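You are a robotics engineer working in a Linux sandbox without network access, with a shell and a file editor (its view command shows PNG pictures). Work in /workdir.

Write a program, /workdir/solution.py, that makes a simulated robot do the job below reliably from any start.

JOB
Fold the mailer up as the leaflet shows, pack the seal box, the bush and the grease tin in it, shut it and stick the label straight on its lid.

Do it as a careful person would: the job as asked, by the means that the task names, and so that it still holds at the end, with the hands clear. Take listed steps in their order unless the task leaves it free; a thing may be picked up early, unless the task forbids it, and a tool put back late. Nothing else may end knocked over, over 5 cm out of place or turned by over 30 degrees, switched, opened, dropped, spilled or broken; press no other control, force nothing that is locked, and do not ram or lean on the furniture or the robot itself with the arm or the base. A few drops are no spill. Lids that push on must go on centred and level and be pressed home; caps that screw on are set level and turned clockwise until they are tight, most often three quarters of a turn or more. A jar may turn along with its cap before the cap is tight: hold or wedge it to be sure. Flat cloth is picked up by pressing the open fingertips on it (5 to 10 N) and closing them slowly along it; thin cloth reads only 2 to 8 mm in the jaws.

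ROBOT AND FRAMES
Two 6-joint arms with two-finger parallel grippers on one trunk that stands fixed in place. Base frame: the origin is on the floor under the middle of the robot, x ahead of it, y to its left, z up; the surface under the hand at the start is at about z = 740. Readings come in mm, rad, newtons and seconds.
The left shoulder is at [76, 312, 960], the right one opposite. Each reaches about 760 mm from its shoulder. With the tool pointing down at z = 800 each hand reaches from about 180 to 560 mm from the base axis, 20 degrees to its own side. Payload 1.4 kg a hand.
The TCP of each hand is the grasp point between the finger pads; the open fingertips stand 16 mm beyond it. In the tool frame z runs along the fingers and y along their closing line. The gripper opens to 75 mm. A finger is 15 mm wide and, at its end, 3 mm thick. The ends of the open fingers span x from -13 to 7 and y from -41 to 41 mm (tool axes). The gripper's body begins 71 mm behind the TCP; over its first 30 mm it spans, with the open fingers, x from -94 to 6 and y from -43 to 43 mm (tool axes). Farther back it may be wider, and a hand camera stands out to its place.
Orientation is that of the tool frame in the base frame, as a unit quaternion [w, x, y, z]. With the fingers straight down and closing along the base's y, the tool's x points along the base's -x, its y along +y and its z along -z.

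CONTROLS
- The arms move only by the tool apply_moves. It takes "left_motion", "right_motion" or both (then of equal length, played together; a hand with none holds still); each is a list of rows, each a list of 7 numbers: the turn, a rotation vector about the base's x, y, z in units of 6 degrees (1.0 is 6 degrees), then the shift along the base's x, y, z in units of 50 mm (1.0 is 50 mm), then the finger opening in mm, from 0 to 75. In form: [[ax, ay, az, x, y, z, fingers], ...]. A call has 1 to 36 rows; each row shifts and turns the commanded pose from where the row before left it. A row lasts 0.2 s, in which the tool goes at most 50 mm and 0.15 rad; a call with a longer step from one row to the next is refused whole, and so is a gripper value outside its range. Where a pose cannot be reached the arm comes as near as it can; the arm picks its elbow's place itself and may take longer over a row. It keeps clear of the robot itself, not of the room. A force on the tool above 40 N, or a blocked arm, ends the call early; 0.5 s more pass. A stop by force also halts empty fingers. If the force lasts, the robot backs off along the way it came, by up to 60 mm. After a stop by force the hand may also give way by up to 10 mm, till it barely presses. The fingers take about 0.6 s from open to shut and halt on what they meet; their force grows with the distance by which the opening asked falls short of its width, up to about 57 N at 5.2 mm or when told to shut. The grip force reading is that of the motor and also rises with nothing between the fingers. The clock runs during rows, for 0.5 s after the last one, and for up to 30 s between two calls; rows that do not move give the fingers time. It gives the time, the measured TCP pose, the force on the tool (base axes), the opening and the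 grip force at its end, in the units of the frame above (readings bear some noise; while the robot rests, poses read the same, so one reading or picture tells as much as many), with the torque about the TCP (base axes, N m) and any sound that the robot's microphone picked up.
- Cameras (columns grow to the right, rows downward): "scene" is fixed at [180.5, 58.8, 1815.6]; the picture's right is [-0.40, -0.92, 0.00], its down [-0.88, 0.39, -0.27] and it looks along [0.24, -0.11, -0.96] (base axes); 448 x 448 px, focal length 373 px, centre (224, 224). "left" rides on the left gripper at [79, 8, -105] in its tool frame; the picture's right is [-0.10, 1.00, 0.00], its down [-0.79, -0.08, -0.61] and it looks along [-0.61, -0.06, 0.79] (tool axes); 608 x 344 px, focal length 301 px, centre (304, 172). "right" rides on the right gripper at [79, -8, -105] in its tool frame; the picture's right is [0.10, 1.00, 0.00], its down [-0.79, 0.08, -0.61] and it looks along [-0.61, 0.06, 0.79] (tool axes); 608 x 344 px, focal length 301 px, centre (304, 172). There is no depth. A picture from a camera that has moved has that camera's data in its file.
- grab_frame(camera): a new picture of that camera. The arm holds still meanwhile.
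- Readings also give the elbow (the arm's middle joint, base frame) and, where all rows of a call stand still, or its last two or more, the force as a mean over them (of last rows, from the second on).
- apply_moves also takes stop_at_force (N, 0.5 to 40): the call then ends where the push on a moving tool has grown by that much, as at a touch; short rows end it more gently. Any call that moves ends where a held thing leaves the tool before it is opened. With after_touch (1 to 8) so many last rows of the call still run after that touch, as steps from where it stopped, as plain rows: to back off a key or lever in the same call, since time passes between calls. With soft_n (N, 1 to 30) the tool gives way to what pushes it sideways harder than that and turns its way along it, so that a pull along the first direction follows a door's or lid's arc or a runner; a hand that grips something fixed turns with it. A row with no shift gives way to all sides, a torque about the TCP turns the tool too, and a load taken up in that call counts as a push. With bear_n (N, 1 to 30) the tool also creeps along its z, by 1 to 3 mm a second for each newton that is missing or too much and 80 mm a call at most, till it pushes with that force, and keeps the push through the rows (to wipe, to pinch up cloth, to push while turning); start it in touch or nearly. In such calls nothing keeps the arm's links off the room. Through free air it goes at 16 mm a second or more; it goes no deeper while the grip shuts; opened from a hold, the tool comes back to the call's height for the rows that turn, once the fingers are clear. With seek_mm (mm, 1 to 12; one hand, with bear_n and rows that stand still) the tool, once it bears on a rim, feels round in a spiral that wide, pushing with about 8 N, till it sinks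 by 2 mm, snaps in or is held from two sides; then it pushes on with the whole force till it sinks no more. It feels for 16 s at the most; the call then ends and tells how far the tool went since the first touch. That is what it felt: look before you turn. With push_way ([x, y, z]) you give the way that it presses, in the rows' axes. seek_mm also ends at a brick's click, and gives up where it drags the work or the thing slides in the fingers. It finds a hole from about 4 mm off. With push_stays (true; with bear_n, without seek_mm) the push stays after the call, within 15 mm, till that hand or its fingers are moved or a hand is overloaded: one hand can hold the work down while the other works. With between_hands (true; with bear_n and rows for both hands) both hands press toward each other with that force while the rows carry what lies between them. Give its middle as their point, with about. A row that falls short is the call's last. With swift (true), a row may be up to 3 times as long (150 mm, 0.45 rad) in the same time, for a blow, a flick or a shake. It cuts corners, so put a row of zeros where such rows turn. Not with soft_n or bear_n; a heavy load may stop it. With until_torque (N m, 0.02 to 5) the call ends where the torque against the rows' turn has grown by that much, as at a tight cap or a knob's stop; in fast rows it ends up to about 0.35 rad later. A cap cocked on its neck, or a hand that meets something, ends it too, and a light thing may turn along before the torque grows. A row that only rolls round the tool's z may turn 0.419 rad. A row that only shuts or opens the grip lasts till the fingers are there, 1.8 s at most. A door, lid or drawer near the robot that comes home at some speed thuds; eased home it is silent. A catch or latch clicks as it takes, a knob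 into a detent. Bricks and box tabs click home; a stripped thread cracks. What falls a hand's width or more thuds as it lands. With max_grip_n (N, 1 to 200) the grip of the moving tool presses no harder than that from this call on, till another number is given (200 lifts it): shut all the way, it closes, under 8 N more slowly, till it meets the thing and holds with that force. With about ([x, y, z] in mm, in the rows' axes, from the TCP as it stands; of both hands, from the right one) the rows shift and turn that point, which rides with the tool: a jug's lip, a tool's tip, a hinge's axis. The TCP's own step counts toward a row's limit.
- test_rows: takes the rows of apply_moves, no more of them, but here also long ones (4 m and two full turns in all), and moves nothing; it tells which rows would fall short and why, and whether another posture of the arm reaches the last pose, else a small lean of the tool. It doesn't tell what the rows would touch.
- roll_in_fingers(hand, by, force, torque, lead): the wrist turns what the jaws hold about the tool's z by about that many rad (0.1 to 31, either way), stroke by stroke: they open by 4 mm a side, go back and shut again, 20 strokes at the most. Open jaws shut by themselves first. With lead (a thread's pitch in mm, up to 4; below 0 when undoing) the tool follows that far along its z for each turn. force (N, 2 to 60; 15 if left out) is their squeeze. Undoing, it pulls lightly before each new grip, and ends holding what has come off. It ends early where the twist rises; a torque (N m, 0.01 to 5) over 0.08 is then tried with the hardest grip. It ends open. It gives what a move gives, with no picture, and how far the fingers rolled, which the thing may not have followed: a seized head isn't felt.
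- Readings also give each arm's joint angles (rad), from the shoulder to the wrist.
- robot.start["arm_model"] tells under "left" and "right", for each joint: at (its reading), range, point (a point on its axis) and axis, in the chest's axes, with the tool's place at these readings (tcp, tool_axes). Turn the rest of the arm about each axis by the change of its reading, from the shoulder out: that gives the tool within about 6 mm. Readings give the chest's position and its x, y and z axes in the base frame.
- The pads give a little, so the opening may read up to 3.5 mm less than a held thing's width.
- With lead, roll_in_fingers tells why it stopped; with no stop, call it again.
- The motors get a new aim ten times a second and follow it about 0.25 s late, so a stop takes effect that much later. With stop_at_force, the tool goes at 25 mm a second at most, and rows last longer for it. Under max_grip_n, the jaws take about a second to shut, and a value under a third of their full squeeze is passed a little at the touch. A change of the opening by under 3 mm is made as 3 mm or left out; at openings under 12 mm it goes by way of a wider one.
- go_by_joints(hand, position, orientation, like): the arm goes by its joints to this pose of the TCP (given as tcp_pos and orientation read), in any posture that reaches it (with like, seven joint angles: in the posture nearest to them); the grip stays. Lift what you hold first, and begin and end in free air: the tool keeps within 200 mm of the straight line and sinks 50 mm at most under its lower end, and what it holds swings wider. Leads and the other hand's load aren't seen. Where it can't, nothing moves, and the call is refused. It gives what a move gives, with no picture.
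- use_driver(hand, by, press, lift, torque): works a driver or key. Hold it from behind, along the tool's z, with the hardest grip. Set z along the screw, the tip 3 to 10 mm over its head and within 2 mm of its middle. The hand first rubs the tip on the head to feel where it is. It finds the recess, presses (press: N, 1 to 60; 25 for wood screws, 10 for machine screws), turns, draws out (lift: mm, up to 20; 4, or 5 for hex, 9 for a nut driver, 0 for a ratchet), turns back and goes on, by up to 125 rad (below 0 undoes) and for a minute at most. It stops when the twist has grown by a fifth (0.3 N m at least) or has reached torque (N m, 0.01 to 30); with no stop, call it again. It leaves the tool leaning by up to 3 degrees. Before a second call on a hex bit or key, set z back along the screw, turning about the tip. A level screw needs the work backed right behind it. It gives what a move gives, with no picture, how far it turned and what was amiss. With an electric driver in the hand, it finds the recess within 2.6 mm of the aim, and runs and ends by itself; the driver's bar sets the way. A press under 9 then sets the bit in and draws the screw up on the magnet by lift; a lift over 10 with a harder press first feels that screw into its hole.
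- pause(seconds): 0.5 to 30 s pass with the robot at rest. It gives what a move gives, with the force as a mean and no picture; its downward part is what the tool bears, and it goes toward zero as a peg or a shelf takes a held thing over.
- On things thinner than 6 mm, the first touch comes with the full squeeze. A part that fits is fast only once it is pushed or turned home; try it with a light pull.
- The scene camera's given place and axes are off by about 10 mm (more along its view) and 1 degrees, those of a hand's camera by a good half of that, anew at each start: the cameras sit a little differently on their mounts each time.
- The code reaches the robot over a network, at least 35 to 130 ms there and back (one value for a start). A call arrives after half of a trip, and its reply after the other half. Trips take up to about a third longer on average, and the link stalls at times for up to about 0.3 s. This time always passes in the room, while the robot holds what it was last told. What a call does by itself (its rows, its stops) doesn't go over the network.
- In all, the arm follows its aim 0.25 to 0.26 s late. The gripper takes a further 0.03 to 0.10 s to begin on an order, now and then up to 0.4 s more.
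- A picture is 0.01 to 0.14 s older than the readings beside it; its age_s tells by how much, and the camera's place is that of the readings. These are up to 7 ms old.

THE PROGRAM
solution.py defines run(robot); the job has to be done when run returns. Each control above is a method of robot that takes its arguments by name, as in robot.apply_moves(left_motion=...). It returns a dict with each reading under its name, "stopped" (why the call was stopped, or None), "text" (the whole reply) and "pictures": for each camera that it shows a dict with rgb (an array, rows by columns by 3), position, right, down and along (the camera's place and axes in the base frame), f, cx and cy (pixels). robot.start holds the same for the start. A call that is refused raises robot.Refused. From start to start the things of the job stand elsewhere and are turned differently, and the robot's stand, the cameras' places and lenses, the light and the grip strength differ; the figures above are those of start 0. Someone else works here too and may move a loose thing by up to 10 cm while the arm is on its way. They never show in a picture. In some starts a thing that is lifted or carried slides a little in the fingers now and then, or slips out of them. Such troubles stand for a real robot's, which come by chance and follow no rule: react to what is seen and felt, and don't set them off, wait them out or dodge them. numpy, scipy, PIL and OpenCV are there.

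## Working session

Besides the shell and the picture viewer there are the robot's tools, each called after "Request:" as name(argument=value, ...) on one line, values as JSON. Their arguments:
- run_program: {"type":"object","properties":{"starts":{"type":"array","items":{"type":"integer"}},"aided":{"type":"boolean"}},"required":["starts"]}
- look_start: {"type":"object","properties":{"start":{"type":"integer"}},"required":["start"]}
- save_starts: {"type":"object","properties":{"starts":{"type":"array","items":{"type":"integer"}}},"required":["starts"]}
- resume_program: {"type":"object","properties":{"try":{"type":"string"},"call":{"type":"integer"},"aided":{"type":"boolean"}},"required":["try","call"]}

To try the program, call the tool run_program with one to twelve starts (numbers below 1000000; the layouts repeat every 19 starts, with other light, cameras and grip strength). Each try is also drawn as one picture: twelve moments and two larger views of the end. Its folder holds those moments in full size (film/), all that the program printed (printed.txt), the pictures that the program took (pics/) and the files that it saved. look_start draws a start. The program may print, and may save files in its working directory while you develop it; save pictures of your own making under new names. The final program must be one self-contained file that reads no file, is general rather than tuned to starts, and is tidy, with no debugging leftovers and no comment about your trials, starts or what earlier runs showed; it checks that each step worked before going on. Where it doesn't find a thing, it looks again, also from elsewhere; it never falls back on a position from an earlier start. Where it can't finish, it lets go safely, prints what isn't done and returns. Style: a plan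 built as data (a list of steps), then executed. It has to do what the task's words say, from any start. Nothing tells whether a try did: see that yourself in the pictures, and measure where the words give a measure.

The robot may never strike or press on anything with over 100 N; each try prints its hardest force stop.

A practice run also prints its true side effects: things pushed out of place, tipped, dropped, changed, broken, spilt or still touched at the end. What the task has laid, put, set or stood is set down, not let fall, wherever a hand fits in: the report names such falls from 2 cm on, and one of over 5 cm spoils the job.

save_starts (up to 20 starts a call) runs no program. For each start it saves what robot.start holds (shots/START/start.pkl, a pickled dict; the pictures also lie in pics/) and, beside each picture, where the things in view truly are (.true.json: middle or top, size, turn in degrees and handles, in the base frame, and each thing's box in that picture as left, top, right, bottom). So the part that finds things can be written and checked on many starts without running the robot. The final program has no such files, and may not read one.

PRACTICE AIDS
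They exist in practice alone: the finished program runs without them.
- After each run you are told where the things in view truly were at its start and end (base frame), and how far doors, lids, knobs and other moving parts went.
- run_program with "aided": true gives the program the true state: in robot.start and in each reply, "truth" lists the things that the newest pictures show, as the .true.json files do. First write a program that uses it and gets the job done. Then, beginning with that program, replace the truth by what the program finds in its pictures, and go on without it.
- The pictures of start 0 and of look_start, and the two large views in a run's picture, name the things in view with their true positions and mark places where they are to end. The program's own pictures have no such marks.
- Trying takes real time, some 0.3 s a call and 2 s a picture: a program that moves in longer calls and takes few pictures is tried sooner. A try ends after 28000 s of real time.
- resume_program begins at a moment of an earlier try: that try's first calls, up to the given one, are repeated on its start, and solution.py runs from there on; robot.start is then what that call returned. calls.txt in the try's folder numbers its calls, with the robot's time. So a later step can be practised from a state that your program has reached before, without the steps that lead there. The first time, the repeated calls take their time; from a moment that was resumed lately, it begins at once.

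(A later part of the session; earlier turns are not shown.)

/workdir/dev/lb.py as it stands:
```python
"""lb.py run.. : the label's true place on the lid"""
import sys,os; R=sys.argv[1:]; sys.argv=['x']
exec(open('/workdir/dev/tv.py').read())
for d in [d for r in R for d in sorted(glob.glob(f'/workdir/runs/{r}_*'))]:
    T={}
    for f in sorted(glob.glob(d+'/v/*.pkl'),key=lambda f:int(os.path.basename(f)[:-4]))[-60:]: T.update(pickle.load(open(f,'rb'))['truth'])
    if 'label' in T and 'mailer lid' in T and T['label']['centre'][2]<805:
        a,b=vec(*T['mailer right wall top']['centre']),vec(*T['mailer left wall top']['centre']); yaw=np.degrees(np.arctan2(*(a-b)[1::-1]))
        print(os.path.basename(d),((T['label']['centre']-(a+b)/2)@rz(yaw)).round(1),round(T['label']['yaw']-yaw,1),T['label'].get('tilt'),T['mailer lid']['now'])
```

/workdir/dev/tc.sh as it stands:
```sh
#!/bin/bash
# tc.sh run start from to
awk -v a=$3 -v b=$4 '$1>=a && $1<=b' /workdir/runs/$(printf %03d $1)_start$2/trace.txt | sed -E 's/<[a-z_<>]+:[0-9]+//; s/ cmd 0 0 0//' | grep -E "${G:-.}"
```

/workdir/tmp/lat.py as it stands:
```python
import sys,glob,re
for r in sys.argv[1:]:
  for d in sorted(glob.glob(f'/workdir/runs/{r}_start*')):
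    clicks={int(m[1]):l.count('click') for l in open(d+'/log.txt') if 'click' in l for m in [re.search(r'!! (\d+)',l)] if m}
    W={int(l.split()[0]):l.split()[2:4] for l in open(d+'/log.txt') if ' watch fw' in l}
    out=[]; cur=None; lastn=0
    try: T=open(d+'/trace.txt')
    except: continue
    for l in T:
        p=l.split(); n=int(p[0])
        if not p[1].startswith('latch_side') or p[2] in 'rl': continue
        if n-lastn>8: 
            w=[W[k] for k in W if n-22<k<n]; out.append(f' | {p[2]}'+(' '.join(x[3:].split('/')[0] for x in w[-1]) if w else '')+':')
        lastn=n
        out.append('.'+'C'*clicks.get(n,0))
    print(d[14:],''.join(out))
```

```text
truly, at the start (base frame, mm): mailer middle [282.0, 119.0, 741.0], turned -96.0 degrees; seal box middle [435.0, 537.0, 748.0], turned -89.0 degrees; mailer inside top [286.0, 119.0, 743.0], turned -96.0 degrees; bush middle [368.0, 341.0, 749.0], turned 152.0 degrees; grease tin middle [270.0, 404.0, 749.0], turned -149.0 degrees; label middle [490.0, -146.0, 815.0], turned -89.0 degrees; mailer right outer wall middle [270.0, -1.0, 741.0], turned to -0.0 degrees (shut 90.0, open 0.0); mailer right wall top middle [267.0, -33.0, 741.0], turned to 0.0 degrees (shut 90.0, open 0.0); mailer right inner wall middle [264.0, -65.0, 741.0], turned to 0.0 degrees (shut 90.0, open 0.0); mailer right back ear middle [353.0, 1.0, 741.0], turned to 0.0 degrees (shut 90.0, open 0.0); mailer back wall middle [365.0, 111.0, 741.0], turned to -0.0 degrees (shut 90.0, open 0.0); mailer front wall middle [199.0, 127.0, 741.0], turned to -0.0 degrees (shut 90.0, open 0.0); mailer right lid wing middle [437.0, 3.0, 741.0], turned to 0.0 degrees (shut 90.0, open 0.0); mailer lid middle [446.0, 103.0, 741.0], turned to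 -0.0 degrees (shut 90.0, open 0.0); mailer left outer wall middle [293.0, 239.0, 741.0], turned to -0.0 degrees (shut 90.0, open 0.0); mailer left back ear middle [374.0, 222.0, 741.0], turned to 0.0 degrees (shut 90.0, open 0.0)
truly, at the end (base frame, mm): label middle [442.0, 115.0, 800.0], turned -74.0 degrees; mailer left wall top middle [417.0, 215.0, 801.0], turned to 81.6 degrees (shut 90.0, open 0.0); mailer left outer wall middle [416.0, 218.0, 771.0], turned to 89.6 degrees (shut 90.0, open 0.0); mailer left inner wall middle [418.0, 211.0, 773.0], turned to 97.6 degrees (shut 90.0, open 0.0); mailer left lid wing middle [420.0, 206.0, 777.0], turned to 91.7 degrees (shut 90.0, open 0.0); mailer lid middle [439.0, 130.0, 798.0], turned to 91.5 degrees (shut 90.0, open 0.0); mailer front wall middle [386.0, 116.0, 771.0], turned to 89.4 degrees (shut 90.0, open 0.0); mailer tuck flap middle [389.0, 117.0, 770.0], turned to 88.1 degrees (shut 90.0, open 0.0); mailer back wall middle [490.0, 143.0, 771.0], turned to 91.0 degrees (shut 90.0, open 0.0); label feeder middle [528.0, -146.0, 777.0], turned -89.0 degrees; mailer right wall top middle [460.0, 44.0, 801.0], turned to 79.3 degrees (shut 90.0, open 0.0); mailer right inner wall middle [459.0, 48.0, 773.0], turned to 99.9 degrees (shut 90.0, open 0.0); mailer right outer wall middle [461.0, 41.0, 771.0], turned to 89.6 degrees (shut 90.0, open 0.0)
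truly, parts that move: mailer right outer wall turns from 90 (shut) to 0 (open) degrees: -0 at the start, -0 to 90.9 on the way, 89.6 at the end; mailer right wall top turns from 90 (shut) to 0 (open) degrees: 0 at the start, -0.2 to 91.9 on the way, 79.3 at the end; mailer right inner wall turns from 90 (shut) to 0 (open) degrees: 0 at the start, 0 to 111.9 on the way, 99.9 at the end; mailer right back ear turns from 90 (shut) to 0 (open) degrees: 0 at the start, -7.2 to 172 on the way, 89.5 at the end; mailer back wall turns from 90 (shut) to 0 (open) degrees: -0 at the start, -0 to 139.6 on the way, 91 at the end; mailer front wall turns from 90 (shut) to 0 (open) degrees: -0 at the start, -0 to 121.1 on the way, 89.4 at the end; mailer right lid wing turns from 90 (shut) to 0 (open) degrees: 0 at the start, -1.3 to 156.4 on the way, 91.5 at the end; mailer lid turns from 90 (shut) to 0 (open) degrees: -0 at the start, -35.3 to 91.5 on the way, 91.5 at the end

start 123: the program ran to its end; ended at 1428 s after 725 calls; force stops 0; side effects: none; picture: runs/114_start123/film.png
truly, at the start (base frame, mm): mailer middle [344.0, -46.0, 741.0], turned -99.0 degrees; seal box middle [583.0, 313.0, 748.0], turned -49.0 degrees; mailer inside top [348.0, -47.0, 743.0], turned -99.0 degrees; bush middle [458.0, 408.0, 749.0], turned 137.0 degrees; grease tin middle [574.0, 220.0, 749.0], turned -135.0 degrees; label middle [553.0, -253.0, 815.0], turned -79.0 degrees; mailer front wall middle [262.0, -33.0, 741.0], turned to 0.0 degrees (shut 90.0, open 0.0); mailer right front ear middle [245.0, -143.0, 741.0], turned to -0.0 degrees (shut 90.0, open 0.0); mailer right outer wall middle [325.0, -165.0, 741.0], turned to -0.0 degrees (shut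 90.0, open 0.0); mailer left front ear middle [281.0, 77.0, 741.0], turned to -0.0 degrees (shut 90.0, open 0.0); mailer right wall top middle [319.0, -198.0, 741.0], turned to 0.0 degrees (shut 90.0, open 0.0); mailer back wall middle [427.0, -60.0, 741.0], turned to -0.0 degrees (shut 90.0, open 0.0); mailer left outer wall middle [363.0, 73.0, 741.0], turned to -0.0 degrees (shut 90.0, open 0.0); mailer right back ear middle [407.0, -169.0, 741.0], turned to 0.0 degrees (shut 90.0, open 0.0); mailer right inner wall middle [314.0, -230.0, 741.0], turned to 0.0 degrees (shut 90.0, open 0.0); mailer left wall top middle [369.0, 105.0, 741.0], turned to 0.0 degrees (shut 90.0, open 0.0)
truly, at the end (base frame, mm): label middle [473.0, -5.0, 800.0], turned -80.0 degrees; mailer left wall top middle [450.0, 102.0, 801.0], turned to 82.5 degrees (shut 90.0, open 0.0); mailer left outer wall middle [449.0, 105.0, 771.0], turned to 89.6 degrees (shut 90.0, open 0.0); label feeder middle [590.0, -246.0, 777.0], turned -79.0 degrees; mailer left inner wall middle [450.0, 98.0, 772.0], turned to 96.7 degrees (shut 90.0, open 0.0); mailer left lid wing middle [452.0, 93.0, 777.0], turned to 92.3 degrees (shut 90.0, open 0.0); mailer right wall top middle [484.0, -70.0, 801.0], turned to 80.8 degrees (shut 90.0, open 0.0); mailer right outer wall middle [484.0, -73.0, 771.0], turned to 89.6 degrees (shut 90.0, open 0.0); mailer right inner wall middle [483.0, -66.0, 773.0], turned to 98.5 degrees (shut 90.0, open 0.0); mailer lid middle [467.0, 16.0, 798.0], turned to 91.5 degrees (shut 90.0, open 0.0); mailer front wall middle [413.0, 5.0, 771.0], turned to 89.4 degrees (shut 90.0, open 0.0); mailer tuck flap middle [416.0, 6.0, 770.0], turned to 88.1 degrees (shut 90.0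, open 0.0)
truly, parts that move: mailer front wall turns from 90 (shut) to 0 (open) degrees: 0 at the start, 0 to 122.2 on the way, 89.4 at the end; mailer right front ear turns from 90 (shut) to 0 (open) degrees: -0 at the start, -0 to 165.7 on the way, 89.5 at the end; mailer right outer wall turns from 90 (shut) to 0 (open) degrees: -0 at the start, -0 to 90.5 on the way, 89.6 at the end; mailer left front ear turns from 90 (shut) to 0 (open) degrees: -0 at the start, -0 to 165.1 on the way, 89.5 at the end; mailer right wall top turns from 90 (shut) to 0 (open) degrees: 0 at the start, -0.2 to 93.5 on the way, 80.8 at the end; mailer back wall turns from 90 (shut) to 0 (open) degrees: -0 at the start, -0 to 140.1 on the way, 91 at the end; mailer left outer wall turns from 90 (shut) to 0 (open) degrees: -0 at the start, -0.3 to 90.5 on the way, 89.6 at the end; mailer right back ear turns from 90 (shut) to 0 (open) degrees: 0 at the start, -8.3 to 172 on the way, 89.7 at the end

start 124: the program ran to its end; ended at 1513 s after 785 calls; force stops 0; side effects: none; picture: runs/114_start124/film.png
truly, at the start (base frame, mm): mailer middle [411.0, 151.0, 741.0], turned -111.0 degrees; seal box middle [616.0, 418.0, 748.0], turned -124.0 degrees; mailer inside top [414.0, 150.0, 743.0], turned -111.0 degrees; bush middle [393.0, 392.0, 749.0], turned -103.0 degrees; grease tin middle [584.0, 314.0, 749.0], turned -34.0 degrees; label middle [434.0, -323.0, 815.0], turned -68.0 degrees; mailer left front ear middle [373.0, 284.0, 741.0], turned to -0.0 degrees (shut 90.0, open 0.0); mailer right front ear middle [294.0, 76.0, 741.0], turned to -0.0 degrees (shut 90.0, open 0.0); mailer right inner wall middle [345.0, -22.0, 741.0], turned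 to 0.0 degrees (shut 90.0, open 0.0); mailer right wall top middle [356.0, 8.0, 741.0], turned to 0.0 degrees (shut 90.0, open 0.0); mailer right outer wall middle [368.0, 39.0, 741.0], turned to -0.0 degrees (shut 90.0, open 0.0); mailer front wall middle [333.0, 181.0, 741.0], turned to 0.0 degrees (shut 90.0, open 0.0); mailer left outer wall middle [453.0, 264.0, 741.0], turned to -0.0 degrees (shut 90.0, open 0.0); mailer left wall top middle [465.0, 295.0, 741.0], turned to 0.0 degrees (shut 90.0, open 0.0); mailer left inner wall middle [476.0, 325.0, 741.0], turned to 0.0 degrees (shut 90.0, open 0.0); mailer right back ear middle [448.0, 18.0, 741.0], turned to 0.0 degrees (shut 90.0, open 0.0)
truly, at the end (base frame, mm): label middle [438.0, 70.0, 800.0], turned -80.0 degrees; label feeder middle [469.0, -309.0, 777.0], turned -68.0 degrees; mailer left wall top middle [420.0, 172.0, 801.0], turned to 81.3 degrees (shut 90.0, open 0.0); mailer left outer wall middle [420.0, 176.0, 771.0], turned to 89.6 degrees (shut 90.0, open 0.0); mailer left inner wall middle [421.0, 169.0, 773.0], turned to 97.9 degrees (shut 90.0, open 0.0); mailer left lid wing middle [423.0, 164.0, 777.0], turned to 92.8 degrees (shut 90.0, open 0.0); mailer lid middle [438.0, 86.0, 798.0], turned to 91.2 degrees (shut 90.0, open 0.0); mailer front wall middle [384.0, 76.0, 771.0], turned to 89.4 degrees (shut 90.0, open 0.0); mailer tuck flap middle [387.0, 77.0, 770.0], turned to 88.3 degrees (shut 90.0, open 0.0); mailer back wall middle [490.0, 96.0, 771.0], turned to 91.0 degrees (shut 90.0, open 0.0); mailer right wall top middle [454.0, 0.0, 801.0], turned to 80.7 degrees (shut 90.0, open 0.0); mailer right inner wall middle [453.0, 4.0, 773.0], turned to 98.5 degrees (shut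 90.0, open 0.0); mailer right outer wall middle [454.0, -3.0, 771.0], turned to 89.6 degrees (shut 90.0, open 0.0)
truly, parts that move: mailer left front ear turns from 90 (shut) to 0 (open) degrees: -0 at the start, -0 to 163.8 on the way, 89.5 at the end; mailer right front ear turns from 90 (shut) to 0 (open) degrees: -0 at the start, -0 to 163.8 on the way, 89.5 at the end; mailer right inner wall turns from 90 (shut) to 0 (open) degrees: 0 at the start, 0 to 110.9 on the way, 98.5 at the end; mailer right wall top turns from 90 (shut) to 0 (open) degrees: 0 at the start, -0.1 to 97.4 on the way, 80.7 at the end; mailer right outer wall turns from 90 (shut) to 0 (open) degrees: -0 at the start, -0 to 90.6 on the way, 89.6 at the end; mailer front wall turns from 90 (shut) to 0 (open) degrees: 0 at the start, 0 to 120.4 on the way, 89.4 at the end; mailer left outer wall turns from 90 (shut) to 0 (open) degrees: -0 at the start, -0 to 90.5 on the way, 89.6 at the end; mailer left wall top turns from 90 (shut) to 0 (open) degrees: 0 at the start, -0.1 to 98.1 on the way, 81.3 at the end

start 125: the program ran to its end; ended at 1519 s after 761 calls; force stops 0; side effects: none; picture: runs/114_start125/film.png
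truly, at the start (base frame, mm): mailer middle [315.0, -137.0, 741.0], turned -127.0 degrees; seal box middle [242.0, 83.0, 748.0], turned -127.0 degrees; mailer inside top [319.0, -140.0, 743.0], turned -127.0 degrees; bush middle [480.0, 334.0, 749.0], turned -163.0 degrees; grease tin middle [254.0, 175.0, 749.0], turned 35.0 degrees; label middle [412.0, -445.0, 815.0], turned -55.0 degrees; mailer right outer wall middle [242.0, -233.0, 741.0], turned to -0.0 degrees (shut 90.0, open 0.0); mailer left front ear middle [317.0, 1.0, 741.0], turned to -0.0 degrees (shut 90.0, open 0.0); mailer right wall top middle [223.0, -259.0, 741.0], turned to 0.0 degrees (shut 90.0, open 0.0); mailer right back ear middle [314.0, -275.0, 741.0], turned to 0.0 degrees (shut 90.0, open 0.0); mailer right front ear middle [183.0, -176.0, 741.0], turned to -0.0 degrees (shut 90.0, open 0.0); mailer back wall middle [382.0, -188.0, 741.0], turned to -0.0 degrees (shut 90.0, open 0.0); mailer front wall middle [249.0, -87.0, 741.0], turned to 0.0 degrees (shut 90.0, open 0.0); mailer right inner wall middle [203.0, -285.0, 741.0], turned to 0.0 degrees (shut 90.0, open 0.0); mailer left wall top middle [408.0, -15.0, 741.0], turned to 0.0 degrees (shut 90.0, open 0.0); mailer left outer wall middle [388.0, -41.0, 741.0], turned to -0.0 degrees (shut 90.0, open 0.0)
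truly, at the end (base frame, mm): label middle [449.0, -47.0, 800.0], turned -75.0 degrees; label feeder middle [443.0, -423.0, 777.0], turned -55.0 degrees; mailer right wall top middle [470.0, -110.0, 801.0], turned to 81.2 degrees (shut 90.0, open 0.0); mailer right outer wall middle [471.0, -113.0, 771.0], turned to 89.6 degrees (shut 90.0, open 0.0); mailer right inner wall middle [469.0, -106.0, 773.0], turned to 98.0 degrees (shut 90.0, open 0.0); mailer right lid wing middle [468.0, -101.0, 777.0], turned to 91.8 degrees (shut 90.0, open 0.0); mailer left wall top middle [425.0, 60.0, 801.0], turned to 81.0 degrees (shut 90.0, open 0.0); mailer left outer wall middle [424.0, 63.0, 771.0], turned to 89.6 degrees (shut 90.0, open 0.0); mailer left inner wall middle [426.0, 56.0, 773.0], turned to 98.3 degrees (shut 90.0, open 0.0); mailer front wall middle [395.0, -39.0, 771.0], turned to 89.4 degrees (shut 90.0, open 0.0); mailer tuck flap middle [398.0, -38.0, 770.0], turned to 88.1 degrees (shut 90.0, open 0.0); mailer left lid wing middle [428.0, 52.0, 777.0], turned to 91.5 degrees (shut 90.0, open 0.0); mailer lid middle [448.0, -25.0, 798.0], turned to 91.5 degrees (shut 90.0, open 0.0)
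truly, parts that move: mailer right outer wall turns from 90 (shut) to 0 (open) degrees: -0 at the start, -0.1 to 90.7 on the way, 89.6 at the end; mailer left front ear turns from 90 (shut) to 0 (open) degrees: -0 at the start, -0 to 163.8 on the way, 89.5 at the end; mailer right wall top turns from 90 (shut) to 0 (open) degrees: 0 at the start, -0.3 to 97.9 on the way, 81.2 at the end; mailer right back ear turns from 90 (shut) to 0 (open) degrees: 0 at the start, -4.6 to 172 on the way, 89.5 at the end; mailer right front ear turns from 90 (shut) to 0 (open) degrees: -0 at the start, -0 to 165 on the way, 89.5 at the end; mailer back wall turns from 90 (shut) to 0 (open) degrees: -0 at the start, -0 to 137.8 on the way, 91 at the end; mailer front wall turns from 90 (shut) to 0 (open) degrees: 0 at the start, 0 to 125.1 on the way, 89.4 at the end; mailer right inner wall turns from 90 (shut) to 0 (open) degrees: 0 at the start, 0 to 109.2 on the way, 98 at the end

start 126: the program ran to its end; ended at 1463 s after 749 calls; force stops 1, the hardest at 40 N; side effects: none; picture: runs/114_start126/film.png
truly, at the start (base frame, mm): mailer middle [314.0, 4.0, 741.0], turned -100.0 degrees; seal box middle [361.0, 394.0, 748.0], turned -27.0 degrees; mailer inside top [318.0, 4.0, 743.0], turned -100.0 degrees; bush middle [467.0, 337.0, 749.0], turned 114.0 degrees; grease tin middle [440.0, 246.0, 749.0], turned -110.0 degrees; label middle [512.0, -239.0, 815.0], turned -125.0 degrees; mailer front wall middle [232.0, 19.0, 741.0], turned to 0.0 degrees (shut 90.0, open 0.0); mailer left inner wall middle [346.0, 187.0, 741.0], turned to 0.0 degrees (shut 90.0, open 0.0); mailer right front ear middle [214.0, -91.0, 741.0], turned to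 -0.0 degrees (shut 90.0, open 0.0); mailer right outer wall middle [293.0, -114.0, 741.0], turned to -0.0 degrees (shut 90.0, open 0.0); mailer left wall top middle [340.0, 156.0, 741.0], turned to 0.0 degrees (shut 90.0, open 0.0); mailer back wall middle [396.0, -10.0, 741.0], turned to -0.0 degrees (shut 90.0, open 0.0); mailer right wall top middle [287.0, -147.0, 741.0], turned to 0.0 degrees (shut 90.0, open 0.0); mailer left outer wall middle [335.0, 123.0, 741.0], turned to -0.0 degrees (shut 90.0, open 0.0); mailer right back ear middle [376.0, -119.0, 741.0], turned to 0.0 degrees (shut 90.0, open 0.0); mailer left front ear middle [252.0, 128.0, 741.0], turned to -0.0 degrees (shut 90.0, open 0.0)
truly, at the end (base frame, mm): label middle [435.0, 132.0, 800.0], turned -76.0 degrees; mailer front wall middle [378.0, 140.0, 771.0], turned to 89.3 degrees (shut 90.0, open 0.0); mailer tuck flap middle [381.0, 141.0, 770.0], turned to 88.2 degrees (shut 90.0, open 0.0); mailer lid middle [432.0, 150.0, 798.0], turned to 91.3 degrees (shut 90.0, open 0.0); mailer right wall top middle [447.0, 64.0, 801.0], turned to 81.8 degrees (shut 90.0, open 0.0); mailer right lid wing middle [446.0, 73.0, 777.0], turned to 91.7 degrees (shut 90.0, open 0.0); mailer left wall top middle [416.0, 236.0, 801.0], turned to 81.4 degrees (shut 90.0, open 0.0); mailer right inner wall middle [446.0, 67.0, 772.0], turned to 97.4 degrees (shut 90.0, open 0.0); mailer left lid wing middle [419.0, 227.0, 777.0], turned to 94.1 degrees (shut 90.0, open 0.0); mailer right outer wall middle [448.0, 60.0, 771.0], turned to 89.6 degrees (shut 90.0, open 0.0); mailer left inner wall middle [417.0, 233.0, 773.0], turned to 97.9 degrees (shut 90.0, open 0.0); mailer left outer wall middle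 [415.0, 240.0, 771.0], turned to 89.6 degrees (shut 90.0, open 0.0); mailer back wall middle [484.0, 159.0, 771.0], turned to 91.2 degrees (shut 90.0, open 0.0); leaflet middle [736.0, 78.0, 873.0], turned -96.0 degrees; label feeder middle [543.0, -261.0, 777.0], turned -125.0 degrees
truly, parts that move: mailer front wall turns from 90 (shut) to 0 (open) degrees: 0 at the start, 0 to 118.1 on the way, 89.3 at the end; mailer left inner wall turns from 90 (shut) to 0 (open) degrees: 0 at the start, 0 to 111.1 on the way, 97.9 at the end; mailer right front ear turns from 90 (shut) to 0 (open) degrees: -0 at the start, -0 to 162.3 on the way, 89.8 at the end; mailer right outer wall turns from 90 (shut) to 0 (open) degrees: -0 at the start, -0 to 90.8 on the way, 89.6 at the end; mailer left wall top turns from 90 (shut) to 0 (open) degrees: 0 at the start, -0.2 to 98.1 on the way, 81.4 at the end; mailer back wall turns from 90 (shut) to 0 (open) degrees: -0 at the start, -0 to 139.2 on the way, 91.2 at the end; mailer right wall top turns from 90 (shut) to 0 (open) degrees: 0 at the start, -0.2 to 97.9 on the way, 81.8 at the end; mailer left outer wall turns from 90 (shut) to 0 (open) degrees: -0 at the start, -0 to 90.6 on the way, 89.6 at the end

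start 127: the program ran to its end; ended at 1467 s after 753 calls; force stops 0; side effects: none; picture: runs/114_start127/film.png
truly, at the start (base frame, mm): mailer middle [260.0, 97.0, 741.0], turned -83.0 degrees; seal box middle [537.0, 339.0, 748.0], turned -95.0 degrees; mailer inside top [264.0, 97.0, 743.0], turned -83.0 degrees; bush middle [351.0, 343.0, 749.0], turned 130.0 degrees; grease tin middle [421.0, 273.0, 749.0], turned -163.0 degrees; label middle [384.0, -376.0, 815.0], turned -127.0 degrees; mailer right outer wall middle [274.0, -23.0, 741.0], turned to -0.0 degrees (shut 90.0, open 0.0); mailer right wall top middle [278.0, -55.0, 741.0], turned to 0.0 degrees (shut 90.0, open 0.0); mailer left wall top middle [241.0, 249.0, 741.0], turned to 0.0 degrees (shut 90.0, open 0.0); mailer left back ear middle [327.0, 217.0, 741.0], turned to 0.0 degrees (shut 90.0, open 0.0); mailer left inner wall middle [237.0, 281.0, 741.0], turned to 0.0 degrees (shut 90.0, open 0.0); mailer right inner wall middle [282.0, -87.0, 741.0], turned to 0.0 degrees (shut 90.0, open 0.0); mailer left outer wall middle [245.0, 216.0, 741.0], turned to -0.0 degrees (shut 90.0, open 0.0); mailer right front ear middle [192.0, -24.0, 741.0], turned to -0.0 degrees (shut 90.0, open 0.0); mailer right back ear middle [355.0, -3.0, 741.0], turned to 0.0 degrees (shut 90.0, open 0.0); mailer left lid wing middle [412.0, 218.0, 741.0], turned to 0.0 degrees (shut 90.0, open 0.0)
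truly, at the end (base frame, mm): label middle [454.0, 58.0, 800.0], turned -79.0 degrees; label feeder middle [414.0, -399.0, 777.0], turned -127.0 degrees; mailer left wall top middle [431.0, 162.0, 801.0], turned to 82.7 degrees (shut 90.0, open 0.0); mailer left outer wall middle [431.0, 165.0, 771.0], turned to 89.6 degrees (shut 90.0, open 0.0); mailer left inner wall middle [432.0, 158.0, 772.0], turned to 96.5 degrees (shut 90.0, open 0.0); mailer left lid wing middle [434.0, 153.0, 777.0], turned to 93.2 degrees (shut 90.0, open 0.0); mailer lid middle [449.0, 76.0, 798.0], turned to 91.5 degrees (shut 90.0, open 0.0); mailer front wall middle [395.0, 66.0, 771.0], turned to 89.4 degrees (shut 90.0, open 0.0); mailer tuck flap middle [398.0, 66.0, 770.0], turned to 88.1 degrees (shut 90.0, open 0.0); mailer back wall middle [501.0, 86.0, 771.0], turned to 91.0 degrees (shut 90.0, open 0.0); mailer right wall top middle [465.0, -10.0, 801.0], turned to 82.5 degrees (shut 90.0, open 0.0); mailer right inner wall middle [464.0, -6.0, 772.0], turned to 96.8 degrees (shut 90.0, open 0.0); mailer right outer wall middle [466.0, -13.0, 771.0], turned to 89.6 degrees (shut 90.0, open 0.0)
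truly, parts that move: mailer right outer wall turns from 90 (shut) to 0 (open) degrees: -0 at the start, -0 to 90.6 on the way, 89.6 at the end; mailer right wall top turns from 90 (shut) to 0 (open) degrees: 0 at the start, -0.2 to 97.8 on the way, 82.5 at the end; mailer left wall top turns from 90 (shut) to 0 (open) degrees: 0 at the start, -0.2 to 98 on the way, 82.7 at the end; mailer left back ear turns from 90 (shut) to 0 (open) degrees: 0 at the start, -6.3 to 171.8 on the way, 89.5 at the end; mailer left inner wall turns from 90 (shut) to 0 (open) degrees: 0 at the start, 0 to 107.3 on the way, 96.5 at the end; mailer right inner wall turns from 90 (shut) to 0 (open) degrees: 0 at the start, 0 to 106.4 on the way, 96.8 at the end; mailer left outer wall turns from 90 (shut) to 0 (open) degrees: -0 at the start, -0 to 90.7 on the way, 89.6 at the end; mailer right front ear turns from 90 (shut) to 0 (open) degrees: -0 at the start, -0 to 166.4 on the way, 90 at the end

start 128: the program ran to its end; ended at 1495 s after 776 calls; force stops 2, the hardest at 40 N; side effects: none; picture: runs/114_start128/film.png
truly, at the start (base frame, mm): mailer middle [286.0, -100.0, 741.0], turned -92.0 degrees; seal box middle [438.0, 207.0, 748.0], turned 50.0 degrees; mailer inside top [290.0, -100.0, 743.0], turned -92.0 degrees; bush middle [397.0, 126.0, 749.0], turned 22.0 degrees; grease tin middle [444.0, 299.0, 749.0], turned 107.0 degrees; label middle [319.0, -447.0, 815.0], turned -61.0 degrees; mailer right back ear middle [365.0, -214.0, 741.0], turned to 0.0 degrees (shut 90.0, open 0.0); mailer right outer wall middle [282.0, -220.0, 741.0], turned to -0.0 degrees (shut 90.0, open 0.0); mailer right wall top middle [281.0, -253.0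, 741.0], turned to 0.0 degrees (shut 90.0, open 0.0); mailer back wall middle [370.0, -103.0, 741.0], turned to -0.0 degrees (shut 90.0, open 0.0); mailer right inner wall middle [280.0, -285.0, 741.0], turned to 0.0 degrees (shut 90.0, open 0.0); mailer right lid wing middle [449.0, -207.0, 741.0], turned to 0.0 degrees (shut 90.0, open 0.0); mailer lid middle [452.0, -105.0, 741.0], turned to -0.0 degrees (shut 90.0, open 0.0); mailer front wall middle [203.0, -97.0, 741.0], turned to 0.0 degrees (shut 90.0, open 0.0); label feeder middle [352.0, -428.0, 777.0], turned -61.0 degrees; mailer left back ear middle [372.0, 8.0, 741.0], turned to 0.0 degrees (shut 90.0, open 0.0)
truly, at the end (base frame, mm): label middle [439.0, 54.0, 800.0], turned -78.0 degrees; label feeder middle [352.0, -428.0, 777.0], turned -61.0 degrees; mailer left wall top middle [418.0, 159.0, 801.0], turned to 83.0 degrees (shut 90.0, open 0.0); mailer left outer wall middle [417.0, 162.0, 771.0], turned to 89.6 degrees (shut 90.0, open 0.0); mailer left inner wall middle [418.0, 155.0, 772.0], turned to 96.2 degrees (shut 90.0, open 0.0); mailer left lid wing middle [421.0, 150.0, 777.0], turned to 92.4 degrees (shut 90.0, open 0.0); mailer lid middle [438.0, 73.0, 798.0], turned to 91.5 degrees (shut 90.0, open 0.0); mailer front wall middle [384.0, 61.0, 771.0], turned to 89.4 degrees (shut 90.0, open 0.0); mailer tuck flap middle [387.0, 62.0, 770.0], turned to 88.1 degrees (shut 90.0, open 0.0); mailer back wall middle [489.0, 85.0, 771.0], turned to 91.0 degrees (shut 90.0, open 0.0); mailer right wall top middle [457.0, -12.0, 801.0], turned to 83.0 degrees (shut 90.0, open 0.0); mailer right outer wall middle [457.0, -16.0, 771.0], turned to 89.6 degrees (shut 90.0, open 0.0); mailer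 right inner wall middle [456.0, -9.0, 772.0], turned to 96.3 degrees (shut 90.0, open 0.0)
truly, parts that move: mailer right back ear turns from 90 (shut) to 0 (open) degrees: 0 at the start, -8.7 to 172 on the way, 89.5 at the end; mailer right outer wall turns from 90 (shut) to 0 (open) degrees: -0 at the start, -2.1 to 90.6 on the way, 89.6 at the end; mailer right wall top turns from 90 (shut) to 0 (open) degrees: 0 at the start, -0.1 to 97.7 on the way, 83 at the end; mailer back wall turns from 90 (shut) to 0 (open) degrees: -0 at the start, -0 to 140 on the way, 91 at the end; mailer right inner wall turns from 90 (shut) to 0 (open) degrees: 0 at the start, 0 to 107.2 on the way, 96.3 at the end; mailer right lid wing turns from 90 (shut) to 0 (open) degrees: 0 at the start, -1.1 to 157.2 on the way, 91.8 at the end; mailer lid turns from 90 (shut) to 0 (open) degrees: -0 at the start, -37.9 to 91.5 on the way, 91.5 at the end; mailer front wall turns from 90 (shut) to 0 (open) degrees: 0 at the start, 0 to 122.3 on the way, 89.4 at the end

start 129: the program ran to its end; ended at 1488 s after 748 calls; force stops 0; side effects: none; picture: runs/114_start129/film.png
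truly, at the start (base frame, mm): mailer middle [341.0, 0.0, 741.0], turned -103.0 degrees; seal box middle [256.0, 249.0, 748.0], turned 165.0 degrees; mailer inside top [345.0, 0.0, 743.0], turned -103.0 degrees; bush middle [334.0, 325.0, 749.0], turned -108.0 degrees; grease tin middle [504.0, 176.0, 749.0], turned 29.0 degrees; label middle [420.0, -254.0, 815.0], turned -114.0 degrees; mailer right outer wall middle [315.0, -117.0, 741.0], turned to -0.0 degrees (shut 90.0, open 0.0); mailer left inner wall middle [382.0, 182.0, 741.0], turned to 0.0 degrees (shut 90.0, open 0.0); mailer left wall top middle [375.0, 150.0, 741.0], turned to 0.0 degrees (shut 90.0, open 0.0); mailer right wall top middle [307.0, -149.0, 741.0], turned to 0.0 degrees (shut 90.0, open 0.0); mailer left outer wall middle [367.0, 118.0, 741.0], turned to -0.0 degrees (shut 90.0, open 0.0); mailer right back ear middle [397.0, -126.0, 741.0], turned to 0.0 degrees (shut 90.0, open 0.0); mailer right front ear middle [236.0, -90.0, 741.0], turned to -0.0 degrees (shut 90.0, open 0.0); mailer left front ear middle [285.0, 127.0, 741.0], turned to -0.0 degrees (shut 90.0, open 0.0); mailer right inner wall middle [300.0, -181.0, 741.0], turned to 0.0 degrees (shut 90.0, open 0.0); mailer back wall middle [423.0, -18.0, 741.0], turned to -0.0 degrees (shut 90.0, open 0.0)
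truly, at the end (base frame, mm): label middle [446.0, 86.0, 801.0], turned -79.0 degrees; label feeder middle [455.0, -269.0, 777.0], turned -114.0 degrees; mailer left wall top middle [424.0, 190.0, 801.0], turned to 82.0 degrees (shut 90.0, open 0.0); mailer left outer wall middle [423.0, 193.0, 771.0], turned to 89.6 degrees (shut 90.0, open 0.0); mailer left inner wall middle [424.0, 186.0, 772.0], turned to 97.2 degrees (shut 90.0, open 0.0); mailer left lid wing middle [426.0, 181.0, 777.0], turned to 92.7 degrees (shut 90.0, open 0.0); mailer lid middle [442.0, 104.0, 798.0], turned to 91.5 degrees (shut 90.0, open 0.0); mailer front wall middle [388.0, 93.0, 771.0], turned to 89.4 degrees (shut 90.0, open 0.0); mailer tuck flap middle [391.0, 93.0, 770.0], turned to 88.1 degrees (shut 90.0, open 0.0); mailer back wall middle [494.0, 114.0, 771.0], turned to 91.0 degrees (shut 90.0, open 0.0); mailer right wall top middle [459.0, 18.0, 801.0], turned to 82.9 degrees (shut 90.0, open 0.0); mailer right inner wall middle [458.0, 21.0, 772.0], turned to 96.3 degrees (shut 90.0, open 0.0); mailer right outer wall middle [459.0, 14.0, 771.0], turned to 89.6 degrees (shut 90.0, open 0.0)
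truly, parts that move: mailer right outer wall turns from 90 (shut) to 0 (open) degrees: -0 at the start, -0 to 91.2 on the way, 89.6 at the end; mailer left inner wall turns from 90 (shut) to 0 (open) degrees: 0 at the start, 0 to 109 on the way, 97.2 at the end; mailer left wall top turns from 90 (shut) to 0 (open) degrees: 0 at the start, -0.3 to 97.9 on the way, 82 at the end; mailer right wall top turns from 90 (shut) to 0 (open) degrees: 0 at the start, 0 to 96.3 on the way, 82.9 at the end; mailer left outer wall turns from 90 (shut) to 0 (open) degrees: -0 at the start, -0.1 to 90.7 on the way, 89.6 at the end; mailer right back ear turns from 90 (shut) to 0 (open) degrees: 0 at the start, -6.7 to 172 on the way, 89.8 at the end; mailer right front ear turns from 90 (shut) to 0 (open) degrees: -0 at the start, -0 to 161.9 on the way, 89.8 at the end; mailer left front ear turns from 90 (shut) to 0 (open) degrees: -0 at the start, -0 to 168.5 on the way, 89.5 at the end

start 131: the program ran to its end; ended at 1820 s after 921 calls; force stops 1, the hardest at 56 N; side effects: none; picture: runs/114_start131/film.png
truly, at the start (base frame, mm): mailer middle [281.0, -40.0, 741.0], turned -58.0 degrees; seal box middle [272.0, 205.0, 748.0], turned -20.0 degrees; mailer inside top [285.0, -38.0, 743.0], turned -58.0 degrees; bush middle [360.0, 298.0, 749.0], turned 92.0 degrees; grease tin middle [419.0, 224.0, 749.0], turned 143.0 degrees; label middle [431.0, -315.0, 815.0], turned -60.0 degrees; mailer left lid wing middle [368.0, 134.0, 741.0], turned to 0.0 degrees (shut 90.0, open 0.0); mailer left back ear middle [291.0, 98.0, 741.0], turned to 0.0 degrees (shut 90.0, open 0.0); mailer front wall middle [211.0, -84.0, 741.0], turned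 to 0.0 degrees (shut 90.0, open 0.0); mailer right front ear middle [271.0, -178.0, 741.0], turned to -0.0 degrees (shut 90.0, open 0.0); mailer right outer wall middle [346.0, -142.0, 741.0], turned to -0.0 degrees (shut 90.0, open 0.0); mailer lid middle [421.0, 49.0, 741.0], turned to -0.0 degrees (shut 90.0, open 0.0); mailer back wall middle [352.0, 5.0, 741.0], turned to -0.0 degrees (shut 90.0, open 0.0); mailer tuck flap middle [487.0, 90.0, 741.0], turned to -0.0 degrees (shut 90.0, open 0.0); mailer right wall top middle [363.0, -169.0, 741.0], turned to 0.0 degrees (shut 90.0, open 0.0); mailer left wall top middle [199.0, 90.0, 741.0], turned to 0.0 degrees (shut 90.0, open 0.0)
truly, at the end (base frame, mm): mailer middle [447.0, 96.0, 741.0], turned -89.0 degrees; mailer inside top [451.0, 96.0, 743.0], turned -89.0 degrees; label middle [431.0, -315.0, 815.0], turned -60.0 degrees; label feeder middle [464.0, -296.0, 777.0], turned -60.0 degrees; mailer left inner wall middle [444.0, 282.0, 743.0], turned to 0.3 degrees (shut 90.0, open 0.0); mailer left front ear middle [401.0, 188.0, 777.0], turned to 76.8 degrees (shut 90.0, open 0.0); mailer left wall top middle [445.0, 250.0, 742.0], turned to 0.4 degrees (shut 90.0, open 0.0); mailer left outer wall middle [445.0, 217.0, 742.0], turned to 0.5 degrees (shut 90.0, open 0.0); mailer left lid wing middle [514.0, 198.0, 853.0], turned to 7.7 degrees (shut 90.0, open 0.0); mailer left back ear middle [481.0, 190.0, 773.0], turned to 77.5 degrees (shut 90.0, open 0.0); mailer front wall middle [381.0, 95.0, 768.0], turned to 65.3 degrees (shut 90.0, open 0.0); mailer tuck flap middle [531.0, 98.0, 929.0], turned to -0.3 degrees (shut 90.0, open 0.0); mailer lid middle [518.0, 98.0, 852.0], turned to -0.4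 degrees (shut 90.0, open 0.0); mailer right wall top middle [449.0, -31.0, 792.0], turned to 38.7 degrees (shut 90.0, open 0.0); mailer back wall middle [506.0, 97.0, 771.0], turned to 81.3 degrees (shut 90.0, open 0.0); mailer right inner wall middle [449.0, -3.0, 803.0], turned to 72.4 degrees (shut 90.0, open 0.0)
truly, parts that move: mailer left lid wing turns from 90 (shut) to 0 (open) degrees: 0 at the start, 0 to 24.3 on the way, 7.7 at the end; mailer left back ear turns from 90 (shut) to 0 (open) degrees: 0 at the start, -9.7 to 168.1 on the way, 77.5 at the end; mailer front wall turns from 90 (shut) to 0 (open) degrees: 0 at the start, 0 to 110.9 on the way, 65.3 at the end; mailer right front ear turns from 90 (shut) to 0 (open) degrees: -0 at the start, -0 to 160.9 on the way, 85.3 at the end; mailer right outer wall turns from 90 (shut) to 0 (open) degrees: -0 at the start, -0 to 91.7 on the way, 52 at the end; mailer lid turns from 90 (shut) to 0 (open) degrees: -0 at the start, -1.4 to 7.8 on the way, -0.4 at the end; mailer back wall turns from 90 (shut) to 0 (open) degrees: -0 at the start, -0 to 139.4 on the way, 81.3 at the end; mailer tuck flap turns from 90 (shut) to 0 (open) degrees: -0 at the start, -0.4 to -0 on the way, -0.3 at the end
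```

```bash
cd /workdir; cat > dev/sm.sh <<'E'
for d in runs/$1_*; do echo "${d:14} $(grep -E 'FAILED' $d/log.txt | sed -E 's/.*t=[0-9]+ //; s/ FAILED//; s/the //' | uniq -c | tr -s ' \n' ' ') $(tail -3 $d/log.txt | grep -o 't=[0-9]*' | tail -1) BAD=$(grep -c BAD $d/log.txt) $(grep -c 'limit\|blocked\|thud' $d/log.txt)"; done
E
bash dev/sm.sh 114; python3 dev/lb.py 114; python3 tmp/lat.py 114 | cut -c1-260; export V='^=.*ok|ready|^off| go \(|aim|aside|click|raised in|detour| slide |lid fit|label fit|held thing left|tight . look home 0'; W=170 dev/lg.py 114 131:380:700 | head -70
```

```text
117  1 bend front wall further 1 pack bush 1 shut lid  t=1662 BAD=0 0
120  2 bend front wall up  t=1556 BAD=0 0
121  1 bend front wall up  t=1602 BAD=0 0
122  t=1593 BAD=0 0
123  1 bend front wall up  t=1424 BAD=1 0
124  1 bend front wall up 2 lay label on the lid  t=1509 BAD=0 0
125  1 shut lid  t=1516 BAD=0 0
126  1 bend front wall further   BAD=0 2
127  t=1464 BAD=0 0
128  1 bend back wall up 1 bend front wall further 1 pack bush  t=1491 BAD=0 4
129  t=1484 BAD=0 0
131  8 roll right inner wall in  t=1803 BAD=0 1
114_start117 [16.1  1.3 -1. ] -0.2 3 91.5
114_start120 [16.5 -1.8 -1. ] 0.4 3 91.5
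114_start121 [19.8  0.7 -1. ] 0.8 3 91.5
114_start122 [14.9 -0.1 -1. ] 1.9 3 91.5
114_start123 [21.8  1.8 -1. ] -1.2 3 91.5
114_start124 [15.9 -2.1 -1. ] -1.2 2 91.2
114_start125 [21.7 -4.2 -1. ] 0.2 3 91.5
114_start127 [18.8  2.4 -1. ] -0.2 3 91.5
114_start128 [19.3 -2.9 -1. ] -0.8 3 91.5
114_start129 [18.5  0.8  0. ] -0.5 3 91.5
114_start117  | R87.9 84.3:....CC. | L:....CC.
114_start120  | R87.0 83.3:....CC.. | L:....CC.
114_start121  | R85.7 85.5:....CC. | L:....CC.
114_start122  | R88.1 85.9:................CC. | L:....CC.
114_start123  | R87.9 84.3:.......CC. | L:....CC.
114_start124  | R87.9 85.6:..........CC. | L:.....CC.
114_start125  | R86.3 87.2:....CC. | L:........CC.
114_start126  | R85.8 87.5:....CC. | L:....CC.
114_start127  | R86.3 88.2:....CC. | L:....CC.
114_start128  | R87.2 86.1:....CC.. | L:....CC.
114_start129  | R88.4 85.1:....CC. | L:....CC.
114_start131  | R92.6 81.6:..................... | R88.9 86.8:...................... | R92.7 81.5:........................ | R86.7 83.7:...................... | R86.7 84.8:....................... | R86.9 84.5:........................ | R87.9 85.9:.............
#### 131 
385 at [459 80 -86] err [-1 -2 -1] sh 0.92
393 watch fw=81.2/80.8 bw=77.0/78.5 w 75 35 [1 0 0]
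396 watch fw=87.9/74.3 bw=81.3/80.2 w 75 25 [2 0 0]
399 watch fw=92.6/73.8 bw=84.7/83.2 w 75 17 [1 0 0]
402 watch fw=92.6/73.5 bw=81.6/81.4 w 75 14 [-1 -1 0]
405 watch fw=92.6/73.3 bw=81.6/81.8 w 75 14 [0 0 0]
456 at [458 67 -84] err [-1 -2 -1] sh 0.9 fw=/65 bw=/81 rfe=86/87 rbe=89/95 rlw=0/0 row=52/52 rwt=39/42 riw=72/69 lfe=76/76
=456 t=893 roll right inner wall in FAILED
464 watch fw=80.0/83.1 bw=80.1/82.2 w 75 39 [0 -1 0]
467 watch fw=86.0/84.6 bw=85.2/85.4 w 75 29 [3 -2 0]
470 watch fw=88.9/88.3 bw=86.8/88.1 w 75 24 [0 -2 0]
!! 494 [stopped in row 11 (right hand): force on tool passed its limit at 56 N
511 at [465 58 -83] err [-1 -2 0] sh 0.89 fw=/65 bw=/81 rfe=87/87 rbe=89/93 rlw=-1/-1 row=52/52 rwt=40/42 riw=72/69 lbe=78/78
=511 t=1005 roll right inner wall in FAILED
524 at [438 45 -94] err [-1 -2 0] sh 0.89
532 watch fw=82.3/82.1 bw=81.1/83.0 w 75 38 [0 -2 0]
535 watch fw=87.9/72.3 bw=83.6/84.9 w 75 30 [-1 -2 0]
538 watch fw=92.6/73.3 bw=82.9/84.5 w 75 26 [-1 -3 0]
541 watch fw=92.7/73.1 bw=81.5/83.4 w 75 18 [0 -3 0]
544 watch fw=92.7/73.2 bw=81.5/83.6 w 75 14 [1 -3 0]
590 at [435 35 -92] err [-1 -2 0] sh 0.9 fw=/65 bw=/81 rfe=85/86 rbe=89/90 rlw=-1/-1 row=52/52 rwt=39/42 riw=72/69
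=590 t=1155 roll right inner wall in FAILED
598 watch fw=81.1/83.9 bw=81.1/82.5 w 75 38 [-1 -2 0]
601 watch fw=84.8/84.4 bw=84.0/85.7 w 75 31 [-1 -3 0]
604 watch fw=86.7/86.7 bw=83.7/85.3 w 75 28 [-1 -3 0]
645 at [434 21 -89] err [-1 -3 0] sh 0.9 fw=/65 bw=/81 rfe=84/85 rbe=89/94 rlw=-1/-1 row=52/50 rwt=39/42 riw=72/70
=645 t=1269 roll right inner wall in FAILED
658 at [468 29 -89] err [-1 -1 0] sh 0.88
666 watch fw=82.6/81.7 bw=81.1/83.9 w 75 37 [0 -2 0]
669 watch fw=88.3/87.6 bw=83.3/84.1 w 75 30 [-2 -1 0]
672 watch fw=86.7/86.8 bw=84.8/86.3 w 75 30 [-1 -4 0]
```

```bash
cd /workdir; tail -12 runs/114_start126/log.txt | cut -c1-200; dev/tc.sh 114 131 604 636 | grep ' R at' | cut -c1-120; python3 tmp/lat.py 114 | tail -1 | cut -c200-; echo; dev/tc.sh 114 122 400 460 | grep 'latch.* R at' | cut -c1-120
```

```text
   741 detour r 2 look 1.0
  !! 742 ['left hand out of reach, approached as far as the arm can: row 1 (row 1: the arm would meet the other arm; short by 5.0 mm and 0.017 rad)', 'right hand out of reach, approached as far as the
   raised in ['play:1060', 'move:1022', 'travel:1039', 'home:1119']
lay the label on the lid: an arm fell short
  !! 745 ['right hand out of reach, approached as far as the arm can: row 1 (row 1: the arm would meet the other arm; short by 15.0 mm and 0.0 rad)']
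   raised in ['play:1060', 'move:1022', 'back_off:2492', 'recovering:2502']
   raised in ['attempt:2534', 'attempt:2737', 'carry_out:2549', 'run:2562', 'run:2759', 'run:2665']
Stopped: it is not to be seen how the try to lay the label on the lid went. Not done: lay the label on the lid; press the label on straight.
  !! 748 ['right hand out of reach, approached as far as the arm can: row 1 (row 1: the arm would meet the other arm; short by 15.0 mm and 0.0 rad)']
   raised in ['play:1060', 'move:1022', 'back_off:2492', 'run:2566']
  !! 749 ['right hand out of reach, approached as far as the arm can: row 1 (row 1: the arm would meet the other arm; short by 40.0 mm and 0.087 rad)']
   raised in ['play:1060', 'move:1022', 'travel:1039', 'park:1193']
605 clear_wing:5 R at 177 23 132 err -1 0 1 F 0 -1 0 w 0 g 45
606 roll_side:13 R at 74 -4 29 err -2 2 2 cmd -2 0 -2 F -2 1 -2 w 30 g 1
607 latch_side:6 R at 80 -8 9 err 2 -2 -5 F 2 0 2 w 27 g 0
608 latch_side:9 R at 88 -7 11 err 1 -1 -3 F 0 -1 1 w 8 g 42
609 latch_side:18 R at 83 -6 30 err 0 0 -4 F 0 0 0 w 18 g 0
610 latch_side:19 R at 88 -5 22 err 1 1 8 F -2 2 -5 w 9 g 9
611 latch_side:18 R at 84 -5 32 err 1 1 -2 F 1 -1 2 w 18 g 1
612 latch_side:19 R at 88 -6 13 err 1 0 -1 F 0 0 0 w 9 g 5
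614 press_anew:11 R at 87 -6 14 err 0 0 0 F -1 1 1 w 9 g 6
615 latch_side:18 R at 84 -7 30 err 1 -1 -4 F 0 -1 1 w 18 g 0
616 latch_side:19 R at 88 -11 8 err 1 -5 -6 F 1 -1 0 w 9 g 5
617 latch_side:18 R at 84 -8 30 err 1 -2 -4 F 1 0 0 w 18 g 0
618 latch_side:19 R at 88 -13 8 err 1 -7 -6 F 2 -1 0 w 10 g 2
619 latch_side:18 R at 85 -9 29 err 2 -3 -5 F 1 1 3 w 18 g 1
620 latch_side:19 R at 89 -12 8 err 2 -6 -6 F 0 -1 1 w 9 g 10
621 latch_side:18 R at 85 -9 29 err 2 -3 -5 F 1 1 0 w 18 g 1
622 latch_side:19 R at 89 -7 19 err 2 -1 5 F 0 0 0 w 9 g 4
624 press_anew:11 R at 88 -10 11 err 1 -4 -9 cmd 0 0 -8 F -1 -1 -7 w 9 g 4
625 latch_side:19 R at 89 -9 8 err 2 -3 -6 F -1 1 0 w 9 g 5
626 latch_side:18 R at 85 -9 28 err 2 -3 -6 F 0 0 1 w 18 g 1
627 latch_side:19 R at 90 -10 27 err 3 -4 13 F 0 0 1 w 8 g 34
629 press_anew:11 R at 90 -10 29 err 3 -4 -5 F 1 0 0 w 9 g 10
630 latch_side:19 R at 88 -9 24 err 1 -3 10 F -1 0 -1 w 8 g 46
632 press_anew:11 R at 91 -16 11 err 4 -10 -5 cmd 0 0 -18 F -1 4 -29 w 8 g 46
633 latch_side:19 R at 89 -8 22 err 2 -2 8 F -1 3 -10 w 8 g 46
634 latch_side:18 R at 84 -12 25 err 1 -6 -9 F 0 0 0 w 18 g 0
635 latch_side:19 R at 88 -13 22 err 1 -7 9 F -4 5 -11 w 8 g 34
636 latch_side:23 R at 97 -12 22 err -1 -6 -8 F 1 -1 -1 w 75 g 0
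86.9 84.5:........................ | R87.9 85.9:...................... | R92.6 81.6:......................

435 latch_side:6 R at 78 -7 13 err 0 -1 -1 F -3 1 -1 w 27 g 3
436 latch_side:9 R at 83 -7 14 err -4 -1 0 F -1 0 0 w 9 g 40
437 latch_side:18 R at 79 -7 31 err -4 -1 -3 F 2 -1 2 w 18 g 1
438 latch_side:19 R at 82 -5 29 err -5 1 15 F -2 3 -5 w 10 g 8
439 latch_side:18 R at 83 -7 31 err 0 -1 -3 F 2 -1 0 w 18 g 1
440 latch_side:19 R at 82 -7 11 err -5 -1 -3 F 1 1 -1 w 9 g 4
441 latch_side:18 R at 78 -5 31 err -5 1 -3 F 4 -2 -1 w 18 g 1
442 latch_side:19 R at 82 -5 31 err -5 1 17 F -4 6 -7 w 9 g 24
443 latch_side:18 R at 78 -5 32 err -5 1 -2 F 1 0 0 w 18 g 1
444 latch_side:19 R at 81 -4 20 err -6 2 6 F 2 0 -3 w 10 g 4
445 latch_side:18 R at 82 -7 32 err -1 -1 -2 F 1 1 0 w 18 g 0
446 latch_side:19 R at 81 -8 7 err -6 -2 -7 F 0 1 1 w 9 g 8
447 latch_side:18 R at 79 -6 31 err -4 0 -3 F 1 -1 0 w 18 g 1
448 latch_side:19 R at 81 -6 18 err -6 0 4 F -2 3 0 w 10 g 6
449 latch_side:18 R at 77 -6 32 err -6 0 -2 F 1 0 1 w 18 g 0
450 latch_side:19 R at 80 -7 8 err -7 -1 -6 F 2 1 1 w 9 g 7
451 latch_side:23 R at 80 -4 15 err -1 2 1 F -1 1 0 w 22 g 0
```

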